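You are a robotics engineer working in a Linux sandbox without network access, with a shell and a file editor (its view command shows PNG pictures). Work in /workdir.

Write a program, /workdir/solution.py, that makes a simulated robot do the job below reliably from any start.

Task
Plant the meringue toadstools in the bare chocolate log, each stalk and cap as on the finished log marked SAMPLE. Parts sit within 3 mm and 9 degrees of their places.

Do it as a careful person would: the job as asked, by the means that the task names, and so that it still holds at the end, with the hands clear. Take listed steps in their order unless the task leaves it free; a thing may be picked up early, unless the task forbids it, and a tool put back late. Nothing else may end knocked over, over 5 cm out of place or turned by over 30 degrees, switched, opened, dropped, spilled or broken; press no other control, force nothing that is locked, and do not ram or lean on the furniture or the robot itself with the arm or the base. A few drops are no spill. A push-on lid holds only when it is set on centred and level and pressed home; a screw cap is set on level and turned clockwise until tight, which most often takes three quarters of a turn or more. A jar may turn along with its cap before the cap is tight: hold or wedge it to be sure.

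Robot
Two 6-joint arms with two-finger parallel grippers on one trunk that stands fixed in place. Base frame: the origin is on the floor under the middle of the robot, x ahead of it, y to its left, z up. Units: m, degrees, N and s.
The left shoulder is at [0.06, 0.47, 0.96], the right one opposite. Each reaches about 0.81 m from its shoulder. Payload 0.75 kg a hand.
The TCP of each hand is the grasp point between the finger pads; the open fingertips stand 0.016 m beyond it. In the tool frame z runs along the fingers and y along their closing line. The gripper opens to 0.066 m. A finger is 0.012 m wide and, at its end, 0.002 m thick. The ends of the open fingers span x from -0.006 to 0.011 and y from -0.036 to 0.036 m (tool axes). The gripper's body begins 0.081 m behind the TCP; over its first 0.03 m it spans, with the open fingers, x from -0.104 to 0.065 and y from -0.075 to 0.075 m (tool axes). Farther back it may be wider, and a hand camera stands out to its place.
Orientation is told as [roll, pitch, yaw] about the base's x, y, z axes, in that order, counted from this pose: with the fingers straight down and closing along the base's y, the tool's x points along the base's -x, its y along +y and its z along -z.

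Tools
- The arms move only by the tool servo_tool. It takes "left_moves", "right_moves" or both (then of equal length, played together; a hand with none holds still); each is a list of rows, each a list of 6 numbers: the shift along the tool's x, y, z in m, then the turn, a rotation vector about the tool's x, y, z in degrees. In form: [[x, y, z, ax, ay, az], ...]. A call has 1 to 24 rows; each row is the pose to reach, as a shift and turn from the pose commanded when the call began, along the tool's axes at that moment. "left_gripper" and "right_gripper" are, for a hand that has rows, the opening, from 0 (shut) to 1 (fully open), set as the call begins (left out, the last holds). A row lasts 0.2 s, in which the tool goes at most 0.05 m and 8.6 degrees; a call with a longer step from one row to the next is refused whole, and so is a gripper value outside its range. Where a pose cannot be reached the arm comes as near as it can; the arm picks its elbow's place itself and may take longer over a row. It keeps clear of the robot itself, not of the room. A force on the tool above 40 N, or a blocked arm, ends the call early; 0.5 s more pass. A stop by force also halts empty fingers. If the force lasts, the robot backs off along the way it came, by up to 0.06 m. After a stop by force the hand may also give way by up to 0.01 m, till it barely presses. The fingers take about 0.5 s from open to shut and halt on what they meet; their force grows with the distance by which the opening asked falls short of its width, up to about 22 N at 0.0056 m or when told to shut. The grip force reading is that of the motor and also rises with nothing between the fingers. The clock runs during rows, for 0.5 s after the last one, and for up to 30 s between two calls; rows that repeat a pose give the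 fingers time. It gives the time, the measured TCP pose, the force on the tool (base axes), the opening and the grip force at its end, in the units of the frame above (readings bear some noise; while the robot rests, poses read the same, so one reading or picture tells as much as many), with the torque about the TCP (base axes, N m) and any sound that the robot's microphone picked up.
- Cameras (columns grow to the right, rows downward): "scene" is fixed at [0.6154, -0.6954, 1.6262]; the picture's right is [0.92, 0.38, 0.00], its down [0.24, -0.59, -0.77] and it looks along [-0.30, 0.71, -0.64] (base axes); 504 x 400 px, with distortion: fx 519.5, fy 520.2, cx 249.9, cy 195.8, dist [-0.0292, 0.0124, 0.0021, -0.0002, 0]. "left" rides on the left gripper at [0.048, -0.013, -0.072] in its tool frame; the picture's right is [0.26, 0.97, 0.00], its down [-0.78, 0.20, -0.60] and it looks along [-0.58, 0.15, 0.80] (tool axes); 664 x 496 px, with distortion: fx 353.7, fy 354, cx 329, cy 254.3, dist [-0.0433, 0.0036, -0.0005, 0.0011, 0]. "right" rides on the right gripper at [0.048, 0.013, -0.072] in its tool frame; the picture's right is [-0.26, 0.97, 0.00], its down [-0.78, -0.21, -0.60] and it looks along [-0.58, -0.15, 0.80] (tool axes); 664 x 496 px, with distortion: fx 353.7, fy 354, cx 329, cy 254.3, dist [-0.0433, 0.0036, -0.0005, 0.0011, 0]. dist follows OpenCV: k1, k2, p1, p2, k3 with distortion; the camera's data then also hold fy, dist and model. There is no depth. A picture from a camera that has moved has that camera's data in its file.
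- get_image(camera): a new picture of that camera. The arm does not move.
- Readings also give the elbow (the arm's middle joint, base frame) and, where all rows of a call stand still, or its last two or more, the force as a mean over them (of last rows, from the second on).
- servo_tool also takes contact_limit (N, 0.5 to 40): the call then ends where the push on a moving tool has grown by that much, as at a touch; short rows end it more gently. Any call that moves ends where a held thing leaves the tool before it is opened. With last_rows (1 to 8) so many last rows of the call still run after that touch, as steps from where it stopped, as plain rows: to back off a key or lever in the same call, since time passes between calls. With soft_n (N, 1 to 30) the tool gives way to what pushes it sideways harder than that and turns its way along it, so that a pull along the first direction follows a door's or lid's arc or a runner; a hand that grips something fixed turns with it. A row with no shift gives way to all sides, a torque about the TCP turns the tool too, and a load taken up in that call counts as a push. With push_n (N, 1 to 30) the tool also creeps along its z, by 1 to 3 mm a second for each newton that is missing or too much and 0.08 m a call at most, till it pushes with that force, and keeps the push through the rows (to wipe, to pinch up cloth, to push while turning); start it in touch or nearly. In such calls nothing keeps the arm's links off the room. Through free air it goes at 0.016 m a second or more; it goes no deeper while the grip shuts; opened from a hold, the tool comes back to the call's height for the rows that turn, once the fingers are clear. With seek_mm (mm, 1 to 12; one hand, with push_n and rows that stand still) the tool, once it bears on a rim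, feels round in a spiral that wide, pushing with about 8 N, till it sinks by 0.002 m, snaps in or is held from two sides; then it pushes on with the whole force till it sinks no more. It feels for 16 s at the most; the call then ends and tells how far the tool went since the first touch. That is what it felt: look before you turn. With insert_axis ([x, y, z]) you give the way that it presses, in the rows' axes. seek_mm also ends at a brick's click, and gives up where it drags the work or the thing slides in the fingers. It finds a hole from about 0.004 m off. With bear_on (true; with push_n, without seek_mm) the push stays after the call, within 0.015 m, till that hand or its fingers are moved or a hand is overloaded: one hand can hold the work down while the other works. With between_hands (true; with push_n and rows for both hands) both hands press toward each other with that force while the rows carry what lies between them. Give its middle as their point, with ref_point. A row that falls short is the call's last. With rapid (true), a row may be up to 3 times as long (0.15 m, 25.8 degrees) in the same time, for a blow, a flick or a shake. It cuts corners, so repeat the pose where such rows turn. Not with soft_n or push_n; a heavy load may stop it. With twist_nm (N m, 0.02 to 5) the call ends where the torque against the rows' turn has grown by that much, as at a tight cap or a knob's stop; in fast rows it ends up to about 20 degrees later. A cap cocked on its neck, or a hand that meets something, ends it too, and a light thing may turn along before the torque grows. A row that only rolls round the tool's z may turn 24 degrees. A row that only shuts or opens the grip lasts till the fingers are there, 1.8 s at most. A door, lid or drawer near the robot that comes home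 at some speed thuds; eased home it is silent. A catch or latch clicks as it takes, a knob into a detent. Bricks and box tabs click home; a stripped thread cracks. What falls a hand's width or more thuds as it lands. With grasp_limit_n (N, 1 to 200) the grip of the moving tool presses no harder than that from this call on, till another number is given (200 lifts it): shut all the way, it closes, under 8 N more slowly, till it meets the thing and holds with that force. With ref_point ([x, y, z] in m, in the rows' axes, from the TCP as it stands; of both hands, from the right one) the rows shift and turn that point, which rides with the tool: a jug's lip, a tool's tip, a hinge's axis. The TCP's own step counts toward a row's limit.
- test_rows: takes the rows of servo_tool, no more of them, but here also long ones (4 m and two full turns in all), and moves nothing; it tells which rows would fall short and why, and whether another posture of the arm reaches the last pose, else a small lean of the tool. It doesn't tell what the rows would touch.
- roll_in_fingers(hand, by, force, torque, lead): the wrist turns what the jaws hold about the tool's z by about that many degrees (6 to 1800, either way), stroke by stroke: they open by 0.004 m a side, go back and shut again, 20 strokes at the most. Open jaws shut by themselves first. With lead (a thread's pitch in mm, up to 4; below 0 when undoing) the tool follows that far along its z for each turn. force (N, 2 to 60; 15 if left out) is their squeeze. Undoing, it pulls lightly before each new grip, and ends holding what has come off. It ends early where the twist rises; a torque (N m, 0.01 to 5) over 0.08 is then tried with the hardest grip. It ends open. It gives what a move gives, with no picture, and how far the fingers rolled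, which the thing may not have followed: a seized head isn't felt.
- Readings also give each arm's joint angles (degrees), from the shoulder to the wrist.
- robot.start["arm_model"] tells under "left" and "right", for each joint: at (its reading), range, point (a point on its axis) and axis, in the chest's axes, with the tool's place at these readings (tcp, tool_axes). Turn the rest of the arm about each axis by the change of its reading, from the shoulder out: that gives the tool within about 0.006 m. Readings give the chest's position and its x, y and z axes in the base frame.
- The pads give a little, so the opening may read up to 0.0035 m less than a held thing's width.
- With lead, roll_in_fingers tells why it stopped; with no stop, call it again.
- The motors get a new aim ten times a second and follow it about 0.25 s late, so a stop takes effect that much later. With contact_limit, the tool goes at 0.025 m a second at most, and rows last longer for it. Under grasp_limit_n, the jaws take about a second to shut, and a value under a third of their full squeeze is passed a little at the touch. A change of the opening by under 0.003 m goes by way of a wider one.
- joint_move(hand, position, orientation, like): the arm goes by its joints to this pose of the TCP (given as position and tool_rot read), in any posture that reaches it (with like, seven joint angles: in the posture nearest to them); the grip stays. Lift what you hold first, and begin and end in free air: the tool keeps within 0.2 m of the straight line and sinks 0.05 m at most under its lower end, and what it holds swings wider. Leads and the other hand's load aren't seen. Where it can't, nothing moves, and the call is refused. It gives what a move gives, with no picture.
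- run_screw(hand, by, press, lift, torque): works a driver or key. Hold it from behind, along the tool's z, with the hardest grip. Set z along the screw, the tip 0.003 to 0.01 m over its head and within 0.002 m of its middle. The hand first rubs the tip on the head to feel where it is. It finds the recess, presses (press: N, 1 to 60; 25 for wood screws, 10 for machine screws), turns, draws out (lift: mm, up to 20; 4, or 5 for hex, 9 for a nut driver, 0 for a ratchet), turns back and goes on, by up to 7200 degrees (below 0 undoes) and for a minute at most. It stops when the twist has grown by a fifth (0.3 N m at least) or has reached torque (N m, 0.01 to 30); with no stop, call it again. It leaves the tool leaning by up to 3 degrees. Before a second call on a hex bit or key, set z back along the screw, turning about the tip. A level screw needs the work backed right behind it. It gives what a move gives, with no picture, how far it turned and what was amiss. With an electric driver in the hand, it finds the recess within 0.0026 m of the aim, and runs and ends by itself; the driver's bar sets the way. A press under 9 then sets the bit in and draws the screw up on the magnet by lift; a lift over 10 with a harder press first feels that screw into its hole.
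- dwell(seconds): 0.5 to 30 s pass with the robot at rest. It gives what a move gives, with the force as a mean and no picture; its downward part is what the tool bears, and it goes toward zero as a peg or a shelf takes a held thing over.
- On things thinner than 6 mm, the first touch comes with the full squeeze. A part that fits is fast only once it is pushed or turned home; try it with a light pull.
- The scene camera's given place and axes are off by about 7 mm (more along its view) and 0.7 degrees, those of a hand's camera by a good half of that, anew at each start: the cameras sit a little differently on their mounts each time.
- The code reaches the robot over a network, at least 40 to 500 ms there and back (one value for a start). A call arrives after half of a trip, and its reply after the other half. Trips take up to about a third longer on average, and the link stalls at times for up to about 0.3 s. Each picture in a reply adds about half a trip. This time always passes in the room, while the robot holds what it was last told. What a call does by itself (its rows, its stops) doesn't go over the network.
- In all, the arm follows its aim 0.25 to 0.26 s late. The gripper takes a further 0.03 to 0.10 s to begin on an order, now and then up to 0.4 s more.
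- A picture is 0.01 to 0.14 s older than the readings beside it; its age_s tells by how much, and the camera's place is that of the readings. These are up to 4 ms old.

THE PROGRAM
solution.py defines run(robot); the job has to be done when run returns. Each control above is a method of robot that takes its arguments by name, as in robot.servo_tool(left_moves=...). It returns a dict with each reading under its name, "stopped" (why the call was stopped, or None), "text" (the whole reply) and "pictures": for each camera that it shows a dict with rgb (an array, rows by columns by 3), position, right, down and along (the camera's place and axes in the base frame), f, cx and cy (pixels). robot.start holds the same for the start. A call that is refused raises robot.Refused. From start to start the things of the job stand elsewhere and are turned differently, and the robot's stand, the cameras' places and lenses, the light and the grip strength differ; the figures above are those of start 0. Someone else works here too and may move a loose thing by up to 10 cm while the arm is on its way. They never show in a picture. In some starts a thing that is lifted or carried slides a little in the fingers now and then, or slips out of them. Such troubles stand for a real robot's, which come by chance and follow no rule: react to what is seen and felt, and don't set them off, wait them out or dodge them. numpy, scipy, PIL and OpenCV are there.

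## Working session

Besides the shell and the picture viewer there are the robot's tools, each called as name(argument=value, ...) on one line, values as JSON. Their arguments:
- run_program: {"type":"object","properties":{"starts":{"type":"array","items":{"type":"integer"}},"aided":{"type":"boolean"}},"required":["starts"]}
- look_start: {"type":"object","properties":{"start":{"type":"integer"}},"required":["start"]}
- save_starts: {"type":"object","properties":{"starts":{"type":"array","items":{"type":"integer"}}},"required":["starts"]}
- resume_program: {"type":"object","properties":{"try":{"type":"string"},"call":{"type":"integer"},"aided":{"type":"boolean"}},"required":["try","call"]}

Start 0 reads:
t: 0.0
left_position: [0.3163, 0.2735, 1.1226]
left_tool_rot: [0.2, 0.4, -0.1]
left_contact_force: [-0.5, 0.0, -0.4]
left_ft_torque: [0.01, 0.01, 0.01]
left_grip_width: 0.066
left_finger_force: 0.0
left_joint angles: [37.4, -5.5, 0.0, 84.4, 0.1, 101.6, 37.3]
left_elbow: [0.0821, 0.4521, 1.264]
right_position: [0.3007, -0.47, 1.1585]
right_tool_rot: [0.0, 0.4, -0.1]
right_contact_force: [-0.1, -0.2, -0.3]
right_ft_torque: [0.01, 0.05, -0.01]
right_grip_width: 0.0659
right_finger_force: 0.1
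right_joint angles: [0.0, -19.2, 0.0, 90.7, 0.0, 108.9, 0.1]
right_elbow: [0.0201, -0.4721, 1.26]
chest position: [0.0001, -0.0001, 0.96]
chest axes: [[1.0, 0.0, 0.0], [0.0, 1.0, 0.0], [0.0, 0.0, 1.0]]
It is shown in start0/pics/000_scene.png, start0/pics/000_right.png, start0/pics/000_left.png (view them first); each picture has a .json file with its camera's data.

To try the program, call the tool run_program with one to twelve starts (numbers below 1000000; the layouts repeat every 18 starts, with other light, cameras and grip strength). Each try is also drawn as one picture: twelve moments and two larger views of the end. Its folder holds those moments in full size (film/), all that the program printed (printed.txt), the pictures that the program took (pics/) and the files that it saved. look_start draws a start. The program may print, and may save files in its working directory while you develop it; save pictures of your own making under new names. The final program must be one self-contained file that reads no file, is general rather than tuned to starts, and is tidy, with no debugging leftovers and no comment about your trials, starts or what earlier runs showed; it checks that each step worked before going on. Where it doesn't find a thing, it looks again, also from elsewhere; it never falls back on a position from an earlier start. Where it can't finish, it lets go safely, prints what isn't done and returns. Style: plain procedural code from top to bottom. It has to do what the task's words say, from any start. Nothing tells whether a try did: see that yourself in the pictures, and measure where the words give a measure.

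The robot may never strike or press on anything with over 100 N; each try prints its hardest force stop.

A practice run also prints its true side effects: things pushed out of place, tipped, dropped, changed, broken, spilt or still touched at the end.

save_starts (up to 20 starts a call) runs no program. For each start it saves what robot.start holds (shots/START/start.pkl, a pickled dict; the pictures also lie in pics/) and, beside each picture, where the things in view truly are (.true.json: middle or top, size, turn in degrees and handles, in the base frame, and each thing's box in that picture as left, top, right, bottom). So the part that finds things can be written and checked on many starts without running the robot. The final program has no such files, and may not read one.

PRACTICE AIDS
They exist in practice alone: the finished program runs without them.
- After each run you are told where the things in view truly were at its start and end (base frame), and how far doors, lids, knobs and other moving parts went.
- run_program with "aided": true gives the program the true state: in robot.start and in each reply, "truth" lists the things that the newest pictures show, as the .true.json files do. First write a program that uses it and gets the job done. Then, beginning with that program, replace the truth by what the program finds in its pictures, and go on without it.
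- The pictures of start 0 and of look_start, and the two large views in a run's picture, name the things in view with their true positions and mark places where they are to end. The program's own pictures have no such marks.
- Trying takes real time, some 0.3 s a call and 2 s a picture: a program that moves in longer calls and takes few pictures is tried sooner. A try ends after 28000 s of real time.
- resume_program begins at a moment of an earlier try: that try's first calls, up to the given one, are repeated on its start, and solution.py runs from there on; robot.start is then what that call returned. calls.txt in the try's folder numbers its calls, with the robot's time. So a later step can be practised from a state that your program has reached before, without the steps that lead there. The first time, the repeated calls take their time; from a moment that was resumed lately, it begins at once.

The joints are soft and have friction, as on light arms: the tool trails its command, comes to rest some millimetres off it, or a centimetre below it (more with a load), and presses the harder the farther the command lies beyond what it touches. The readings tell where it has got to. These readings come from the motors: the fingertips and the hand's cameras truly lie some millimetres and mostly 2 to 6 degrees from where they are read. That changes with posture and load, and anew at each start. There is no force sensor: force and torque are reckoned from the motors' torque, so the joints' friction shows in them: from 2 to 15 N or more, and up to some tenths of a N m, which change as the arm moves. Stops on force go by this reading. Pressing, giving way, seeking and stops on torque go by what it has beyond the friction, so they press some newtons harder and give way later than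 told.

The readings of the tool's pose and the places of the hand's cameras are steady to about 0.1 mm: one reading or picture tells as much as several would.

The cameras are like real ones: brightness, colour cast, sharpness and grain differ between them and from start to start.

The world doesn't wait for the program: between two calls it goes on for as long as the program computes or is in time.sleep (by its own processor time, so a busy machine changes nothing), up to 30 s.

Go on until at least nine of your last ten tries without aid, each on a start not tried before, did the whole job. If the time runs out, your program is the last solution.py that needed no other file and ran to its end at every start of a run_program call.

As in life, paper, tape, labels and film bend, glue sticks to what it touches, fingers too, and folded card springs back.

```bash
cd /workdir; ls -laR . | head -50; cat start0/pics/*.json; nproc; free -g; python3 -c "import cv2, scipy, numpy, sys; print(sys.version, cv2.__version__, scipy.__version__, numpy.__version__)"
```

```text
.:
total 16
drwxr-xr-x  4 agent agent 4096 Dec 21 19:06 .
drwxr-xr-x 22 root  root  4096 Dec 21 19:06 ..
drwxr-xr-x  2 agent agent 4096 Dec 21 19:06 pics
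drwxr-xr-x  3 agent agent 4096 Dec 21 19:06 start0

./pics:
total 8
drwxr-xr-x 2 agent agent 4096 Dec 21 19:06 .
drwxr-xr-x 4 agent agent 4096 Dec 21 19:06 ..

./start0:
total 12
drwxr-xr-x 3 agent agent 4096 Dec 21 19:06 .
drwxr-xr-x 4 agent agent 4096 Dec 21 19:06 ..
drwxr-xr-x 2 agent agent 4096 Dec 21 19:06 pics

./start0/pics:
total 1080
drwxr-xr-x 2 agent agent   4096 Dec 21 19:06 .
drwxr-xr-x 3 agent agent   4096 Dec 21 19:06 ..
-rw-r--r-- 1 agent agent    275 Jan  1  1970 000_left.json
-rw-r--r-- 1 agent agent 396125 Jan  1  1970 000_left.png
-rw-r--r-- 1 agent agent    279 Jan  1  1970 000_right.json
-rw-r--r-- 1 agent agent 389291 Jan  1  1970 000_right.png
-rw-r--r-- 1 agent agent    277 Jan  1  1970 000_scene.json
-rw-r--r-- 1 agent agent 292253 Jan  1  1970 000_scene.png
{"position": [0.269, 0.2601, 1.1956], "right": [-0.253, 0.9675, 0.0057], "down": [0.7804, 0.2007, 0.5921], "along": [0.5717, 0.1542, -0.8058], "f": 353.7, "cx": 329.0, "cy": 254.3, "fy": 354.0, "dist": [-0.0433, 0.0036, -0.0005, 0.0011, 0], "model": "radial", "age_s": 0.025}{"position": [0.2539, -0.4558, 1.2298], "right": [0.2599, 0.9656, -0.0009], "down": [0.7788, -0.209, 0.5914], "along": [0.5709, -0.1544, -0.8064], "f": 353.7, "cx": 329.0, "cy": 254.3, "fy": 354.0, "dist": [-0.0433, 0.0036, -0.0005, 0.0011, 0], "model": "radial", "age_s": 0.032}{"position": [0.6154, -0.6954, 1.6262], "right": [0.9234, 0.3837, 0.0], "down": [0.2448, -0.5891, -0.7701], "along": [-0.2955, 0.7112, -0.6379], "f": 519.5, "cx": 249.9, "cy": 195.8, "fy": 520.2, "dist": [-0.0292, 0.0124, 0.0021, -0.0002, 0], "model": "radial", "age_s": 0.076}2
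               total        used        free      shared  buff/cache   available
Mem:               3           0           3           0           0           3
Swap:              0           0           0
3.13.15 (main, Aug  5 2026, 12:25:43) [GCC 15.3.0] 4.12.0 1.16.1 2.3.5
```

View /workdir/start0/pics/000_scene.png

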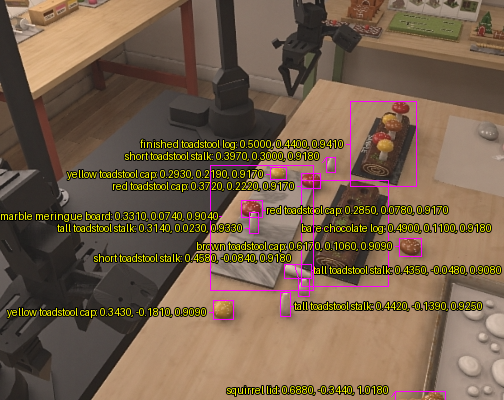

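View /workdir/start0/pics/000_right.png

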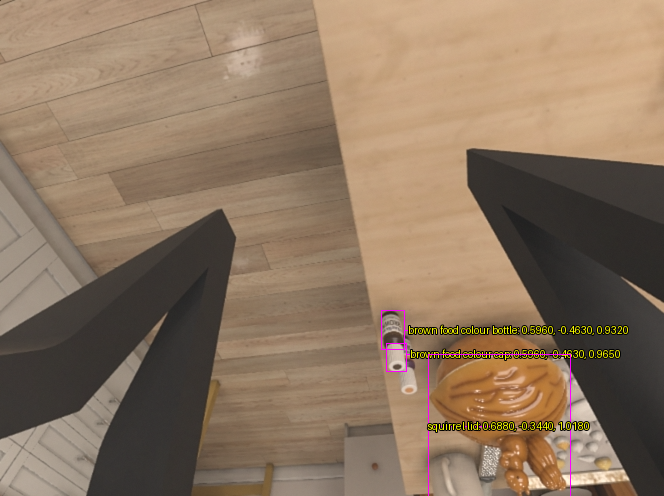

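View /workdir/start0/pics/000_left.png

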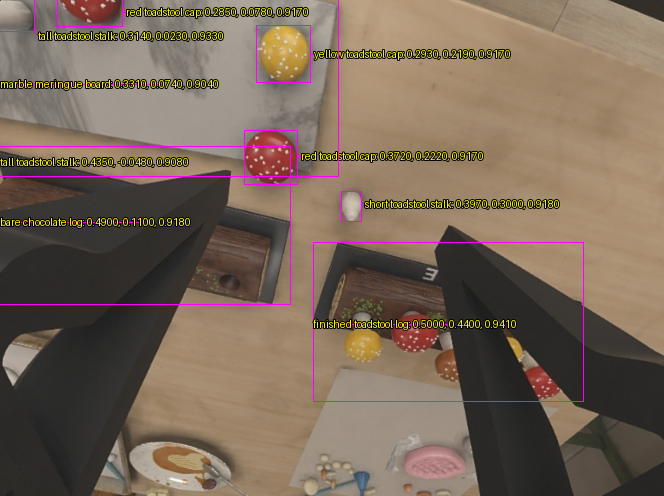

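save_starts(starts=[0,1,2,3,4,5,6,7,8,9,10,11,12,13,14,15,16,17])

```text
shots/0: start.pkl, pics/000_scene.true.json, pics/000_right.true.json, pics/000_left.true.json
shots/1: start.pkl, pics/000_scene.true.json, pics/000_right.true.json, pics/000_left.true.json
shots/2: start.pkl, pics/000_scene.true.json, pics/000_right.true.json, pics/000_left.true.json
shots/3: start.pkl, pics/000_scene.true.json, pics/000_right.true.json, pics/000_left.true.json
shots/4: start.pkl, pics/000_scene.true.json, pics/000_right.true.json, pics/000_left.true.json
shots/5: start.pkl, pics/000_scene.true.json, pics/000_right.true.json, pics/000_left.true.json
shots/6: start.pkl, pics/000_scene.true.json, pics/000_right.true.json, pics/000_left.true.json
shots/7: start.pkl, pics/000_scene.true.json, pics/000_right.true.json, pics/000_left.true.json
shots/8: start.pkl, pics/000_scene.true.json, pics/000_right.true.json, pics/000_left.true.json
shots/9: start.pkl, pics/000_scene.true.json, pics/000_right.true.json, pics/000_left.true.json
shots/10: start.pkl, pics/000_scene.true.json, pics/000_right.true.json, pics/000_left.true.json
shots/11: start.pkl, pics/000_scene.true.json, pics/000_right.true.json, pics/000_left.true.json
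shots/12: start.pkl, pics/000_scene.true.json, pics/000_right.true.json, pics/000_left.true.json
shots/13: start.pkl, pics/000_scene.true.json, pics/000_right.true.json, pics/000_left.true.json
shots/14: start.pkl, pics/000_scene.true.json, pics/000_right.true.json, pics/000_left.true.json
shots/15: start.pkl, pics/000_scene.true.json, pics/000_right.true.json, pics/000_left.true.json
shots/16: start.pkl, pics/000_scene.true.json, pics/000_right.true.json, pics/000_left.true.json
shots/17: start.pkl, pics/000_scene.true.json, pics/000_right.true.json, pics/000_left.true.json
```

```bash
cd /workdir; ls -R shots | head -40; ls pics | head; cat shots/0/*/*.true.json 2>/dev/null | head -100
```

```text
shots:
0
1
10
11
12
13
14
15
16
17
2
3
4
5
6
7
8
9

shots/0:
pics
start.pkl

shots/0/pics:
000_left.json
000_left.png
000_left.true.json
000_right.json
000_right.png
000_right.true.json
000_scene.json
000_scene.png
000_scene.true.json

shots/1:
pics
start.pkl

shots/1/pics:
{"time_s": 0.0, "things": [{"name": "bare chocolate log", "centre": [0.49, 0.11, 0.918], "size": [0.28, 0.11, 0.036], "yaw": -90.0, "tilt": 0, "foot_top_z": [0.9, 0.936], "box": [-7, 146, 290, 304]}, {"name": "tall toadstool stalk", "centre": [0.442, -0.139, 0.925], "size": [0.018, 0.018, 0.05], "yaw": 86.0, "tilt": 0, "foot_top_z": [0.9, 0.95]}, {"name": "red toadstool cap", "centre": [0.372, 0.222, 0.917], "size": [0.044, 0.043, 0.019], "yaw": -54.0, "tilt": 0, "foot_top_z": [0.908, 0.927], "box": [244, 130, 297, 184]}, {"name": "short toadstool stalk", "centre": [0.397, 0.3, 0.918], "size": [0.018, 0.018, 0.036], "yaw": -73.0, "tilt": 0, "foot_top_z": [0.9, 0.936], "box": [341, 191, 361, 221]}, {"name": "yellow toadstool cap", "centre": [0.343, -0.181, 0.909], "size": [0.036, 0.035, 0.019], "yaw": 54.0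, "tilt": 0, "foot_top_z": [0.9, 0.919]}, {"name": "tall toadstool stalk", "centre": [0.314, 0.023, 0.933], "size": [0.018, 0.018, 0.05], "yaw": -62.0, "tilt": 0, "foot_top_z": [0.908, 0.958], "box": [-10, -2, 34, 31]}, {"name": "brown toadstool cap", "centre": [0.617, 0.106, 0.909], "size": [0.04, 0.039, 0.019], "yaw": -134.0, "tilt": 0, "foot_top_z": [0.9, 0.919]}, {"name": "short toadstool stalk", "centre": [0.458, -0.084, 0.918], "size": [0.018, 0.018, 0.036], "yaw": 35.0, "tilt": 0, "foot_top_z": [0.9, 0.936]}, {"name": "red toadstool cap", "centre": [0.285, 0.078, 0.917], "size": [0.044, 0.043, 0.019], "yaw": -123.0, "tilt": 0, "foot_top_z": [0.908, 0.927], "box": [57, -6, 122, 26]}, {"name": "tall toadstool stalk", "centre": [0.435, -0.048, 0.908], "size": [0.018, 0.018, 0.05], "yaw": 98.0, "tilt": 94, "foot_top_z": [0.893, 0.923], "box": [-14, 156, -11, 173]}, {"name": "yellow toadstool cap", "centre": [0.293, 0.219, 0.917], "size": [0.036, 0.035, 0.019], "yaw": 70.0, "tilt": 0, "foot_top_z": [0.908, 0.927], "box": [256, 25, 310, 82]}, {"name": "marble meringue board", "centre": [0.331, 0.074, 0.904], "size": [0.36, 0.125, 0.008], "yaw": -86.0, "tilt": 0, "foot_top_z": [0.9, 0.908], "box": [-15, -10, 338, 176]}, {"name": "finished toadstool log", "centre": [0.5, 0.44, 0.941], "size": [0.28, 0.11, 0.083], "yaw": -90.0, "tilt": 0, "foot_top_z": [0.9, 0.983], "box": [313, 242, 583, 401]}, {"name": "brown food colour cap", "centre": [0.596, -0.463, 0.965], "size": [0.019, 0.019, 0.026], "yaw": -90.0, "tilt": 0, "foot_top_z": [0.952, 0.978]}, {"name": "brown food colour bottle", "centre": [0.596, -0.463, 0.932], "size": [0.025, 0.025, 0.064], "yaw": -90.0, "tilt": 0, "foot_top_z": [0.9, 0.964]}, {"name": "squirrel lid", "centre": [0.688, -0.344, 1.018], "size": [0.167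, 0.142, 0.12], "yaw": -90.0, "tilt": 0, "foot_top_z": [0.958, 1.078]}]}{"time_s": 0.0, "things": [{"name": "bare chocolate log", "centre": [0.49, 0.11, 0.918], "size": [0.28, 0.11, 0.036], "yaw": -90.0, "tilt": 0, "foot_top_z": [0.9, 0.936]}, {"name": "tall toadstool stalk", "centre": [0.442, -0.139, 0.925], "size": [0.018, 0.018, 0.05], "yaw": 86.0, "tilt": 0, "foot_top_z": [0.9, 0.95]}, {"name": "red toadstool cap", "centre": [0.372, 0.222, 0.917], "size": [0.044, 0.043, 0.019], "yaw": -54.0, "tilt": 0, "foot_top_z": [0.908, 0.927]}, {"name": "short toadstool stalk", "centre": [0.397, 0.3, 0.918], "size": [0.018, 0.018, 0.036], "yaw": -73.0, "tilt": 0, "foot_top_z": [0.9, 0.936]}, {"name": "yellow toadstool cap", "centre": [0.343, -0.181, 0.909], "size": [0.036, 0.035, 0.019], "yaw": 54.0, "tilt": 0, "foot_top_z": [0.9, 0.919]}, {"name": "tall toadstool stalk", "centre": [0.314, 0.023, 0.933], "size": [0.018, 0.018, 0.05], "yaw": -62.0, "tilt": 0, "foot_top_z": [0.908, 0.958]}, {"name": "brown toadstool cap", "centre": [0.617, 0.106, 0.909], "size": [0.04, 0.039, 0.019], "yaw": -134.0, "tilt": 0, "foot_top_z": [0.9, 0.919]}, {"name": "short toadstool stalk", "centre": [0.458, -0.084, 0.918], "size": [0.018, 0.018, 0.036], "yaw": 35.0, "tilt": 0, "foot_top_z": [0.9, 0.936]}, {"name": "red toadstool cap", "centre": [0.285, 0.078, 0.917], "size": [0.044, 0.043, 0.019], "yaw": -123.0, "tilt": 0, "foot_top_z": [0.908, 0.927]}, {"name": "tall toadstool stalk", "centre": [0.435, -0.048, 0.908], "size": [0.018, 0.018, 0.05], "yaw": 98.0, "tilt": 94, "foot_top_z": [0.893, 0.923]}, {"name": "yellow toadstool cap", "centre": [0.293, 0.219, 0.917], "size": [0.036, 0.035, 0.019], "yaw": 70.0, "tilt": 0, "foot_top_z": [0.908, 0.927]}, {"name": "marble meringue board", "centre": [0.331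, 0.074, 0.904], "size": [0.36, 0.125, 0.008], "yaw": -86.0, "tilt": 0, "foot_top_z": [0.9, 0.908]}, {"name": "finished toadstool log", "centre": [0.5, 0.44, 0.941], "size": [0.28, 0.11, 0.083], "yaw": -90.0, "tilt": 0, "foot_top_z": [0.9, 0.983]}, {"name": "brown food colour cap", "centre": [0.596, -0.463, 0.965], "size": [0.019, 0.019, 0.026], "yaw": -90.0, "tilt": 0, "foot_top_z": [0.952, 0.978], "box": [386, 343, 406, 371]}, {"name": "brown food colour bottle", "centre": [0.596, -0.463, 0.932], "size": [0.025, 0.025, 0.064], "yaw": -90.0, "tilt": 0, "foot_top_z": [0.9, 0.964], "box": [381, 310, 404, 349]}, {"name": "squirrel lid", "centre": [0.688, -0.344, 1.018], "size": [0.167, 0.142, 0.12], "yaw": -90.0, "tilt": 0, "foot_top_z": [0.958, 1.078], "box": [428, 354, 570, 501]}]}{"time_s": 0.0, "things": [{"name": "bare chocolate log", "centre": [0.49, 0.11, 0.918], "size": [0.28, 0.11, 0.036], "yaw": -90.0, "tilt": 0, "foot_top_z": [0.9, 0.936], "box": [301, 180, 388, 286]}, {"name": "tall toadstool stalk", "centre": [0.442, -0.139, 0.925], "size": [0.018, 0.018, 0.05], "yaw": 86.0, "tilt": 0, "foot_top_z": [0.9, 0.95], "box": [280, 292, 290, 316]}, {"name": "red toadstool cap", "centre": [0.372, 0.222, 0.917], "size": [0.044, 0.043, 0.019], "yaw": -54.0, "tilt": 0, "foot_top_z": [0.908, 0.927], "box": [301, 173, 320, 188]}, {"name": "short toadstool stalk", "centre": [0.397, 0.3, 0.918], "size": [0.018, 0.018, 0.036], "yaw": -73.0, "tilt": 0, "foot_top_z": [0.9, 0.936], "box": [326, 157, 335, 172]}, {"name": "yellow toadstool cap", "centre": [0.343, -0.181, 0.909], "size": [0.036, 0.035, 0.019], "yaw": 54.0, "tilt": 0, "foot_top_z": [0.9, 0.919], "box": [213, 300, 233, 319]}, {"name": "tall toadstool stalk", "centre": [0.314, 0.023, 0.933], "size": [0.018, 0.018, 0.05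], "yaw": -62.0, "tilt": 0, "foot_top_z": [0.908, 0.958], "box": [249, 212, 258, 233]}, {"name": "brown toadstool cap", "centre": [0.617, 0.106, 0.909], "size": [0.04, 0.039, 0.019], "yaw": -134.0, "tilt": 0, "foot_top_z": [0.9, 0.919], "box": [399, 238, 421, 256]}, {"name": "short toadstool stalk", "centre": [0.458, -0.084, 0.918], "size": [0.018, 0.018, 0.036], "yaw": 35.0, "tilt": 0, "foot_top_z": [0.9, 0.936], "box": [298, 278, 309, 296]}, {"name": "red toadstool cap", "centre": [0.285, 0.078, 0.917], "size": [0.044, 0.043, 0.019], "yaw": -123.0, "tilt": 0, "foot_top_z": [0.908, 0.927], "box": [241, 200, 262, 217]}, {"name": "tall toadstool stalk", "centre": [0.435, -0.048, 0.908], "size": [0.018, 0.018, 0.05], "yaw": 98.0, "tilt": 94, "foot_top_z": [0.893, 0.923], "box": [284, 264, 311, 278]}, {"name": "yellow toadstool cap", "centre": [0.293, 0.219, 0.917], "size": [0.036, 0.035, 0.019], "yaw": 70.0, "tilt": 0, "foot_top_z": [0.908, 0.927], "box": [270, 167, 286, 179]}, {"name": "marble meringue board", "centre": [0.331, 0.074, 0.904], "size": [0.36, 0.125, 0.008], "yaw": -86.0, "tilt": 0, "foot_top_z": [0.9, 0.908], "box": [210, 165, 313, 290]}, {"name": "finished toadstool log", "centre": [0.5, 0.44, 0.941], "size": [0.28, 0.11, 0.083], "yaw": -90.0, "tilt": 0, "foot_top_z": [0.9, 0.983], "box": [350, 101, 416, 186]}, {"name": "brown food colour cap", "centre": [0.596, -0.463, 0.965], "size": [0.019, 0.019, 0.026], "yaw": -90.0, "tilt": 0, "foot_top_z": [0.952, 0.978]}, {"name": "brown food colour bottle", "centre": [0.596, -0.463, 0.932], "size": [0.025, 0.025, 0.064], "yaw": -90.0, "tilt": 0, "foot_top_z": [0.9, 0.964]}, {"name": "squirrel lid", "centre": [0.688, -0.344, 1.018], "size": [0.167, 0.142, 0.12], "yaw": -90.0, "tilt": 0, "foot_top_z": [0.958, 1.078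], "box": [395, 391, 445, 401]}]}
```

```bash
cd /workdir; python3 -c "
import json,pickle
for s in range(18):
    t=json.load(open(f'shots/{s}/pics/000_scene.true.json'))
    d=pickle.load(open(f'shots/{s}/start.pkl','rb'))
    print('==',s, d['left_position'], d['right_position'], d['chest position'] if 'chest position' in d else '', d['pictures']['scene']['position'])
    for o in sorted(t['things'],key=lambda o:o['name'].split()[-1]):
        print('   %-32s'%o['name'],o['centre'],o['size'],o['yaw'],o['tilt'], 'box' in o, {k:v for k,v in o.items() if k not in ('name','centre','size','yaw','tilt','box','foot_top_z')} or '')
" > truths.txt; head -120 truths.txt; python3 -c "
import pickle
d=pickle.load(open('shots/0/start.pkl','rb'))
for k,v in d.items():
    if k!='pictures': print(k,':',v)
print({k:{kk:(vv if kk!='rgb' else vv.shape) for kk,vv in v.items()} for k,v in d['pictures'].items()})
"
```

```text
== 0 [0.3163, 0.2735, 1.1226] [0.3007, -0.47, 1.1585] [0.0001, -0.0001, 0.96] [ 0.6154 -0.6954  1.6262]
   marble meringue board            [0.331, 0.074, 0.904] [0.36, 0.125, 0.008] -86.0 0 True 
   brown food colour bottle         [0.596, -0.463, 0.932] [0.025, 0.025, 0.064] -90.0 0 False 
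   red toadstool cap                [0.372, 0.222, 0.917] [0.044, 0.043, 0.019] -54.0 0 True 
   yellow toadstool cap             [0.343, -0.181, 0.909] [0.036, 0.035, 0.019] 54.0 0 True 
   brown toadstool cap              [0.617, 0.106, 0.909] [0.04, 0.039, 0.019] -134.0 0 True 
   red toadstool cap                [0.285, 0.078, 0.917] [0.044, 0.043, 0.019] -123.0 0 True 
   yellow toadstool cap             [0.293, 0.219, 0.917] [0.036, 0.035, 0.019] 70.0 0 True 
   brown food colour cap            [0.596, -0.463, 0.965] [0.019, 0.019, 0.026] -90.0 0 False 
   squirrel lid                     [0.688, -0.344, 1.018] [0.167, 0.142, 0.12] -90.0 0 True 
   bare chocolate log               [0.49, 0.11, 0.918] [0.28, 0.11, 0.036] -90.0 0 True 
   finished toadstool log           [0.5, 0.44, 0.941] [0.28, 0.11, 0.083] -90.0 0 True 
   tall toadstool stalk             [0.442, -0.139, 0.925] [0.018, 0.018, 0.05] 86.0 0 True 
   short toadstool stalk            [0.397, 0.3, 0.918] [0.018, 0.018, 0.036] -73.0 0 True 
   tall toadstool stalk             [0.314, 0.023, 0.933] [0.018, 0.018, 0.05] -62.0 0 True 
   short toadstool stalk            [0.458, -0.084, 0.918] [0.018, 0.018, 0.036] 35.0 0 True 
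   tall toadstool stalk             [0.435, -0.048, 0.908] [0.018, 0.018, 0.05] 98.0 94 True 
== 1 [0.2642, 0.1209, 1.1207] [0.2737, -0.095, 1.1206] [-0.0002, -0.0002, 0.9599] [ 0.8973 -0.4305  2.0237]
   marble meringue board            [0.335, -0.01, 0.904] [0.36, 0.125, 0.008] -90.0 0 True 
   red toadstool cap                [0.513, -0.225, 0.909] [0.044, 0.043, 0.019] 160.0 0 True 
   yellow toadstool cap             [0.358, -0.031, 0.917] [0.036, 0.035, 0.019] -162.0 0 True 
   brown toadstool cap              [0.364, 0.071, 0.917] [0.04, 0.039, 0.019] 76.0 0 True 
   red toadstool cap                [0.295, 0.307, 0.909] [0.044, 0.043, 0.019] 129.0 0 True 
   yellow toadstool cap             [0.396, 0.213, 0.909] [0.036, 0.035, 0.019] 160.0 0 True 
   bare chocolate log               [0.49, 0.01, 0.918] [0.28, 0.11, 0.036] -90.0 0 True 
   finished toadstool log           [0.5, 0.34, 0.941] [0.28, 0.11, 0.083] -90.0 0 True 
   tall toadstool stalk             [0.321, -0.232, 0.925] [0.018, 0.018, 0.05] 131.0 0 True 
   short toadstool stalk            [0.246, -0.006, 0.918] [0.018, 0.018, 0.036] -119.0 0 True 
   tall toadstool stalk             [0.33, 0.235, 0.925] [0.018, 0.018, 0.05] 153.0 0 True 
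   short toadstool stalk            [0.588, 0.012, 0.918] [0.018, 0.018, 0.036] -37.0 0 True 
   tall toadstool stalk             [0.3, -0.102, 0.933] [0.018, 0.018, 0.05] 158.0 0 True 
== 2 [0.3458, 0.3046, 1.1219] [0.3006, -0.47, 1.158] [0.0001, -0.0001, 0.9602] [ 0.8973 -0.0716  1.839 ]
   marble meringue board            [0.385, 0.09, 0.904] [0.36, 0.125, 0.008] -90.0 0 True 
   brown food colour bottle         [0.646, -0.463, 0.932] [0.025, 0.025, 0.064] -90.0 0 True 
   red toadstool cap                [0.326, 0.094, 0.917] [0.044, 0.043, 0.019] -105.0 0 True 
   yellow toadstool cap             [0.429, 0.111, 0.917] [0.036, 0.035, 0.019] 160.0 0 True 
   brown toadstool cap              [0.411, 0.405, 0.909] [0.04, 0.039, 0.019] -11.0 0 True 
   red toadstool cap                [0.443, 0.254, 0.917] [0.044, 0.043, 0.019] -23.0 0 True 
   yellow toadstool cap             [0.325, -0.033, 0.917] [0.036, 0.035, 0.019] 143.0 0 True 
   brown food colour cap            [0.646, -0.463, 0.965] [0.019, 0.019, 0.026] -90.0 0 True 
   bare chocolate log               [0.54, 0.11, 0.918] [0.28, 0.11, 0.036] -90.0 0 True 
   finished toadstool log           [0.55, 0.44, 0.941] [0.28, 0.11, 0.083] -90.0 0 True 
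   tall toadstool stalk             [0.352, -0.126, 0.908] [0.018, 0.018, 0.05] -176.0 94 True 
   short toadstool stalk            [0.434, 0.191, 0.926] [0.018, 0.018, 0.036] 38.0 0 True 
   tall toadstool stalk             [0.63, 0.122, 0.925] [0.018, 0.018, 0.05] 99.0 0 True 
   short toadstool stalk            [0.43, 0.055, 0.926] [0.018, 0.018, 0.036] 157.0 0 True 
   tall toadstool stalk             [0.397, -0.127, 0.908] [0.018, 0.018, 0.05] -5.0 94 True 
== 3 [0.2637, 0.1212, 1.1215] [0.2703, -0.1052, 1.1437] [0.0001, 0.0001, 0.96] [1.0428 0.0774 1.5273]
   marble meringue board            [0.335, 0.09, 0.904] [0.36, 0.125, 0.008] -90.0 0 True 
   red toadstool cap                [0.313, -0.02, 0.917] [0.044, 0.043, 0.019] -47.0 0 True 
   yellow toadstool cap             [0.285, -0.165, 0.909] [0.036, 0.035, 0.019] -13.0 0 True 
   brown toadstool cap              [0.281, 0.17, 0.917] [0.04, 0.039, 0.019] -124.0 0 True 
   red toadstool cap                [0.443, 0.157, 0.909] [0.044, 0.043, 0.019] 132.0 0 True 
   yellow toadstool cap             [0.435, -0.02, 0.909] [0.036, 0.035, 0.019] 98.0 0 True 
   bare chocolate log               [0.578, 0.098, 0.918] [0.28, 0.11, 0.036] 75.0 0 True 
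   finished toadstool log           [0.5, 0.44, 0.941] [0.28, 0.11, 0.083] -90.0 0 True 
   tall toadstool stalk             [0.475, -0.161, 0.925] [0.018, 0.018, 0.05] -126.0 0 True 
   short toadstool stalk            [0.277, 0.071, 0.926] [0.018, 0.018, 0.036] -152.0 0 True 
   tall toadstool stalk             [0.394, 0.319, 0.925] [0.018, 0.018, 0.05] 82.0 0 True 
   short toadstool stalk            [0.446, 0.091, 0.918] [0.018, 0.018, 0.036] -159.0 0 True 
   tall toadstool stalk             [0.355, 0.352, 0.925] [0.018, 0.018, 0.05] 157.0 0 True 
== 4 [0.2766, 0.0873, 1.1215] [0.3084, -0.1743, 1.1222] [-0.0, 0.0001, 0.96] [0.736  0.2841 1.7595]
   marble meringue board            [0.342, -0.044, 0.904] [0.36, 0.125, 0.008] -90.0 0 True 
   red toadstool cap                [0.354, -0.02, 0.917] [0.044, 0.043, 0.019] -180.0 0 True 
   yellow toadstool cap             [0.374, -0.211, 0.917] [0.036, 0.035, 0.019] 103.0 0 True 
   brown toadstool cap              [0.346, -0.147, 0.917] [0.04, 0.039, 0.019] -9.0 0 True 
   red toadstool cap                [0.396, 0.135, 0.917] [0.044, 0.043, 0.019] 107.0 0 True 
   yellow toadstool cap             [0.264, -0.124, 0.913] [0.036, 0.035, 0.019] -81.0 16 True 
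   bare chocolate log               [0.558, -0.094, 0.918] [0.28, 0.11, 0.036] -61.0 0 True 
   finished toadstool log           [0.5, 0.29, 0.941] [0.28, 0.11, 0.083] -90.0 0 True 
   tall toadstool stalk             [0.347, 0.211, 0.925] [0.018, 0.018, 0.05] 113.0 0 True 
   short toadstool stalk            [0.432, -0.02, 0.909] [0.018, 0.018, 0.036] -94.0 90 True 
   tall toadstool stalk             [0.302, 0.228, 0.925] [0.018, 0.018, 0.05] 83.0 0 True 
   short toadstool stalk            [0.431, 0.039, 0.909] [0.018, 0.018, 0.036] 90.0 90 True 
   tall toadstool stalk             [0.35, -0.31, 0.925] [0.018, 0.018, 0.05] -70.0 0 True 
== 5 [0.2728, 0.1003, 1.1201] [0.2803, -0.0769, 1.1207] [0.0001, -0.0, 0.96] [0.979  0.1849 1.6025]
   marble meringue board            [0.385, -0.06, 0.904] [0.36, 0.125, 0.008] -90.0 0 True 
   red toadstool cap                [0.375, 0.033, 0.917] [0.044, 0.043, 0.019] -175.0 0 True 
   yellow toadstool cap             [0.312, 0.008, 0.914] [0.036, 0.035, 0.019] -173.0 20 True 
   brown toadstool cap              [0.425, 0.184, 0.909] [0.04, 0.039, 0.019] 110.0 0 True 
   red toadstool cap                [0.419, 0.266, 0.909] [0.044, 0.043, 0.019] -104.0 0 True 
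   yellow toadstool cap             [0.506, -0.291, 0.909] [0.036, 0.035, 0.019] -120.0 0 True 
   bare chocolate log               [0.531, -0.045, 0.918] [0.28, 0.11, 0.036] -85.0 0 True 
   finished toadstool log           [0.55, 0.29, 0.941] [0.28, 0.11, 0.083] -90.0 0 True 
   tall toadstool stalk             [0.328, -0.086, 0.933] [0.018, 0.018, 0.05] 20.0 0 True 
   short toadstool stalk            [0.395, 0.15, 0.908] [0.018, 0.018, 0.036] 13.0 102 True 
   tall toadstool stalk             [0.309, -0.035, 0.925] [0.018, 0.018, 0.05] -21.0 0 True 
   short toadstool stalk            [0.388, -0.271, 0.918] [0.018, 0.018, 0.036] 153.0 0 True 
   tall toadstool stalk             [0.312, -0.138, 0.925] [0.018, 0.018, 0.05] -73.0 0 True 
== 6 [0.2896, 0.2055, 1.1219] [0.2776, -0.085, 1.1208] [0.0001, -0.0, 0.9601] [0.9964 0.2554 1.4958]
   marble meringue board            [0.335, 0.09, 0.904] [0.36, 0.125, 0.008] -90.0 0 True 
   red toadstool cap                [0.333, 0.021, 0.917] [0.044, 0.043, 0.019] 172.0 0 True 
   yellow toadstool cap             [0.346, -0.069, 0.917] [0.036, 0.035, 0.019] 16.0 0 True 
   brown toadstool cap              [0.614, 0.167, 0.909] [0.04, 0.039, 0.019] -118.0 0 True 
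   red toadstool cap                [0.544, -0.078, 0.909] [0.044, 0.043, 0.019] -155.0 0 True 
   yellow toadstool cap             [0.353, 0.169, 0.917] [0.036, 0.035, 0.019] -71.0 0 True 
   bare chocolate log               [0.475, 0.114, 0.918] [0.28, 0.11, 0.036] -89.0 0 True 
   finished toadstool log           [0.5, 0.44, 0.941] [0.28, 0.11, 0.083] -90.0 0 True 
   tall toadstool stalk             [0.246, 0.253, 0.925] [0.018, 0.018, 0.05] -22.0 0 True 
   short toadstool stalk            [0.279, -0.131, 0.918] [0.018, 0.018, 0.036] -106.0 0 True 
   tall toadstool stalk             [0.301, 0.166, 0.933] [0.018, 0.018, 0.05] -56.0 0 True 
   short toadstool stalk            [0.249, -0.009, 0.918] [0.018, 0.018, 0.036] 9.0 0 True 
   tall toadstool stalk             [0.378, -0.245, 0.925] [0.018, 0.018, 0.05] -68.0 0 True 
== 7 [0.2803, 0.0747, 1.1206] [0.3102, -0.1714, 1.1541] [-0.0001, -0.0, 0.9601] [ 0.9711 -0.3008  1.5541]
   marble meringue board            [0.335, -0.01, 0.904] [0.36, 0.125, 0.008] -90.0 0 True 
   red toadstool cap                [0.467, -0.179, 0.909] [0.044, 0.043, 0.019] -37.0 0 True 
   yellow toadstool cap             [0.274, -0.241, 0.909] [0.036, 0.035, 0.019] 8.0 0 True 
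   brown toadstool cap              [0.344, -0.112, 0.917] [0.04, 0.039, 0.019] -63.0 0 True 
   red toadstool cap                [0.36, 0.304, 0.909] [0.044, 0.043, 0.019] -115.0 0 True 
   yellow toadstool cap             [0.258, 0.019, 0.914] [0.036, 0.035, 0.019] -96.0 17 True 
   bare chocolate log               [0.49, 0.01, 0.918] [0.28, 0.11, 0.036] -90.0 0 True 
   finished toadstool log           [0.5, 0.34, 0.941] [0.28, 0.11, 0.083] -90.0 0 True 
   tall toadstool stalk             [0.616, 0.069, 0.925] [0.018, 0.018, 0.05] 71.0 0 True 
   short toadstool stalk            [0.37, 0.038, 0.926] [0.018, 0.018, 0.036] -118.0 0 True 
   tall toadstool stalk             [0.417, 0.222, 0.925] [0.018, 0.018, 0.05] -137.0 0 True 
   short toadstool stalk            [0.395, -0.271, 0.918] [0.018, 0.018, 0.036] 62.0 0 True 
   tall toadstool stalk             [0.411, -0.155, 0.925] [0.018, 0.018, 0.05] -95.0 0 True 
== 8 [0.3333, 0.3354, 1.1231] [0.2866, -0.046, 1.1208] [-0.0001, -0.0001, 0.96] [ 0.7337 -0.1652  1.7623]
   marble meringue board            [0.335, 0.09, 0.904] [0.36, 0.125, 0.008] -90.0 0 True 
   red toadstool cap                [0.339, 0.108, 0.917] [0.044, 0.043, 0.019] -21.0 0 True 
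stopped : None
text : t: 0.0
left_position: [0.3163, 0.2735, 1.1226]
left_tool_rot: [0.2, 0.4, -0.1]
left_contact_force: [-0.5, 0.0, -0.4]
left_ft_torque: [0.01, 0.01, 0.01]
left_grip_width: 0.066
left_finger_force: 0.0
left_joint angles: [37.4, -5.5, 0.0, 84.4, 0.1, 101.6, 37.3]
left_elbow: [0.0821, 0.4521, 1.264]
right_position: [0.3007, -0.47, 1.1585]
right_tool_rot: [0.0, 0.4, -0.1]
right_contact_force: [-0.1, -0.2, -0.3]
right_ft_torque: [0.01, 0.05, -0.01]
right_grip_width: 0.0659
right_finger_force: 0.1
right_joint angles: [0.0, -19.2, 0.0, 90.7, 0.0, 108.9, 0.1]
right_elbow: [0.0201, -0.4721, 1.26]
chest position: [0.0001, -0.0001, 0.96]
chest axes: [[1.0, 0.0, 0.0], [0.0, 1.0, 0.0], [0.0, 0.0, 1.0]]
t : 0.0
left_position : [0.3163, 0.2735, 1.1226]
left_tool_rot : [0.2, 0.4, -0.1]
left_contact_force : [-0.5, 0.0, -0.4]
left_ft_torque : [0.01, 0.01, 0.01]
left_grip_width : 0.066
left_finger_force : 0.0
left_joint angles : [37.4, -5.5, 0.0, 84.4, 0.1, 101.6, 37.3]
left_elbow : [0.0821, 0.4521, 1.264]
right_position : [0.3007, -0.47, 1.1585]
right_tool_rot : [0.0, 0.4, -0.1]
right_contact_force : [-0.1, -0.2, -0.3]
right_ft_torque : [0.01, 0.05, -0.01]
right_grip_width : 0.0659
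right_finger_force : 0.1
right_joint angles : [0.0, -19.2, 0.0, 90.7, 0.0, 108.9, 0.1]
right_elbow : [0.0201, -0.4721, 1.26]
chest position : [0.0001, -0.0001, 0.96]
chest axes : [[1.0, 0.0, 0.0], [0.0, 1.0, 0.0], [0.0, 0.0, 1.0]]
arm_model : {'left': {'at': [37.42, -5.55, 0.0, 84.45, 0.09, 101.6, 37.28], 'range': [[-175.0, 175.0], [-104.0, 70.0], [0.0, 0.0], [2.0, 178.0], [-175.0, 175.0], [-105.0, 126.0], [-175.0, 175.0]], 'point': [[0.06, 0.47, -0.048], [0.06, 0.47, 0.0], [0.06, 0.47, 0.0], [0.084, 0.4516, 0.3044], [0.2399, 0.3323, 0.3428], [0.3178, 0.2727, 0.3621], [0.317, 0.2731, 0.2574]], 'axis': [[0.0, 0.0, -1.0], [0.6077, 0.7942, 0.0], [0.0, 0.0, 0.0], [0.6077, 0.7942, 0.0], [-0.7793, 0.5963, -0.1925], [0.6079, 0.794, -0.0015], [0.0079, -0.0041, 1.0]], 'slides': [False, False, False, False, False, False, False], 'tcp': [0.3163, 0.2735, 0.1624], 'tool_axes': [[-1.0, 0.0019, 0.0071], [0.0019, 1.0, 0.0041], [-0.0071, 0.0041, -1.0]]}, 'right': {'at': [-0.01, -19.18, 0.0, 90.71, 0.04, 108.91, 0.1], 'range': [[-175.0, 175.0], [-104.0, 70.0], [0.0, 0.0], [2.0, 178.0], [-175.0, 175.0], [-105.0, 126.0], [-175.0, 175.0]], 'point': [[0.06, -0.47, -0.0481], [0.06, -0.47, 0.0], [0.06, -0.47, 0.0], [0.0177, -0.47, 0.3029], [0.2074, -0.47, 0.3663], [0.3022, -0.4701, 0.3979], [0.3014, -0.47, 0.2932]], 'axis': [[0.0, 0.0, 1.0], [0.0002, 1.0, 0.0], [0.0, 0.0, 0.0], [0.0002, 1.0, 0.0], [0.9485, -0.0002, 0.3167], [0.0, 1.0, 0.0007], [-0.0078, 0.0007, -1.0]], 'slides': [False, False, False, False, False, False, False], 'tcp': [0.3008, -0.4699, 0.1982], 'tool_axes': [[-1.0, 0.0026, 0.007], [0.0026, 1.0, 0.0006], [-0.007, 0.0007, -1.0]]}}
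{'scene': {'position': array([ 0.6154, -0.6954,  1.6262]), 'right': array([0.9234, 0.3837, 0.    ]), 'down': array([ 0.2448, -0.5891, -0.7701]), 'along': array([-0.2955,  0.7112, -0.6379]), 'f': 519.5, 'cx': 249.9, 'cy': 195.8, 'fy': 520.2, 'dist': array([-0.0292,  0.0124,  0.0021, -0.0002,  0.    ]), 'model': 'radial', 'age_s': 0.076, 'rgb': (400, 504, 3)}, 'right': {'position': array([ 0.2539, -0.4558,  1.2298]), 'right': array([ 2.599e-01,  9.656e-01, -9.000e-04]), 'down': array([ 0.7788, -0.209 ,  0.5914]), 'along': array([ 0.5709, -0.1544, -0.8064]), 'f': 353.7, 'cx': 329.0, 'cy': 254.3, 'fy': 354.0, 'dist': array([-0.0433,  0.0036, -0.0005,  0.0011,  0.    ]), 'model': 'radial', 'age_s': 0.032, 'rgb': (496, 664, 3)}, 'left': {'position': array([0.269 , 0.2601, 1.1956]), 'right': array([-0.253 ,  0.9675,  0.0057]), 'down': array([0.7804, 0.2007, 0.5921]), 'along': array([ 0.5717,  0.1542, -0.8058]), 'f': 353.7, 'cx': 329.0, 'cy': 254.3, 'fy': 354.0, 'dist': array([-0.0433,  0.0036, -0.0005,  0.0011,  0.    ]), 'model': 'radial', 'age_s': 0.025, 'rgb': (496, 664, 3)}}
```

```bash
cd /workdir; mkdir -p v; python3 -c "
from PIL import Image
import numpy as np
for part in range(3):
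    W=Image.new('RGB',(504*3,400*2))
    for i in range(6):
        s=part*6+i
        W.paste(Image.open(f'shots/{s}/pics/000_scene.png'),((i%3)*504,(i//3)*400))
    W.save(f'v/scenes{part}.png')
"
```

```text
(no output)
```

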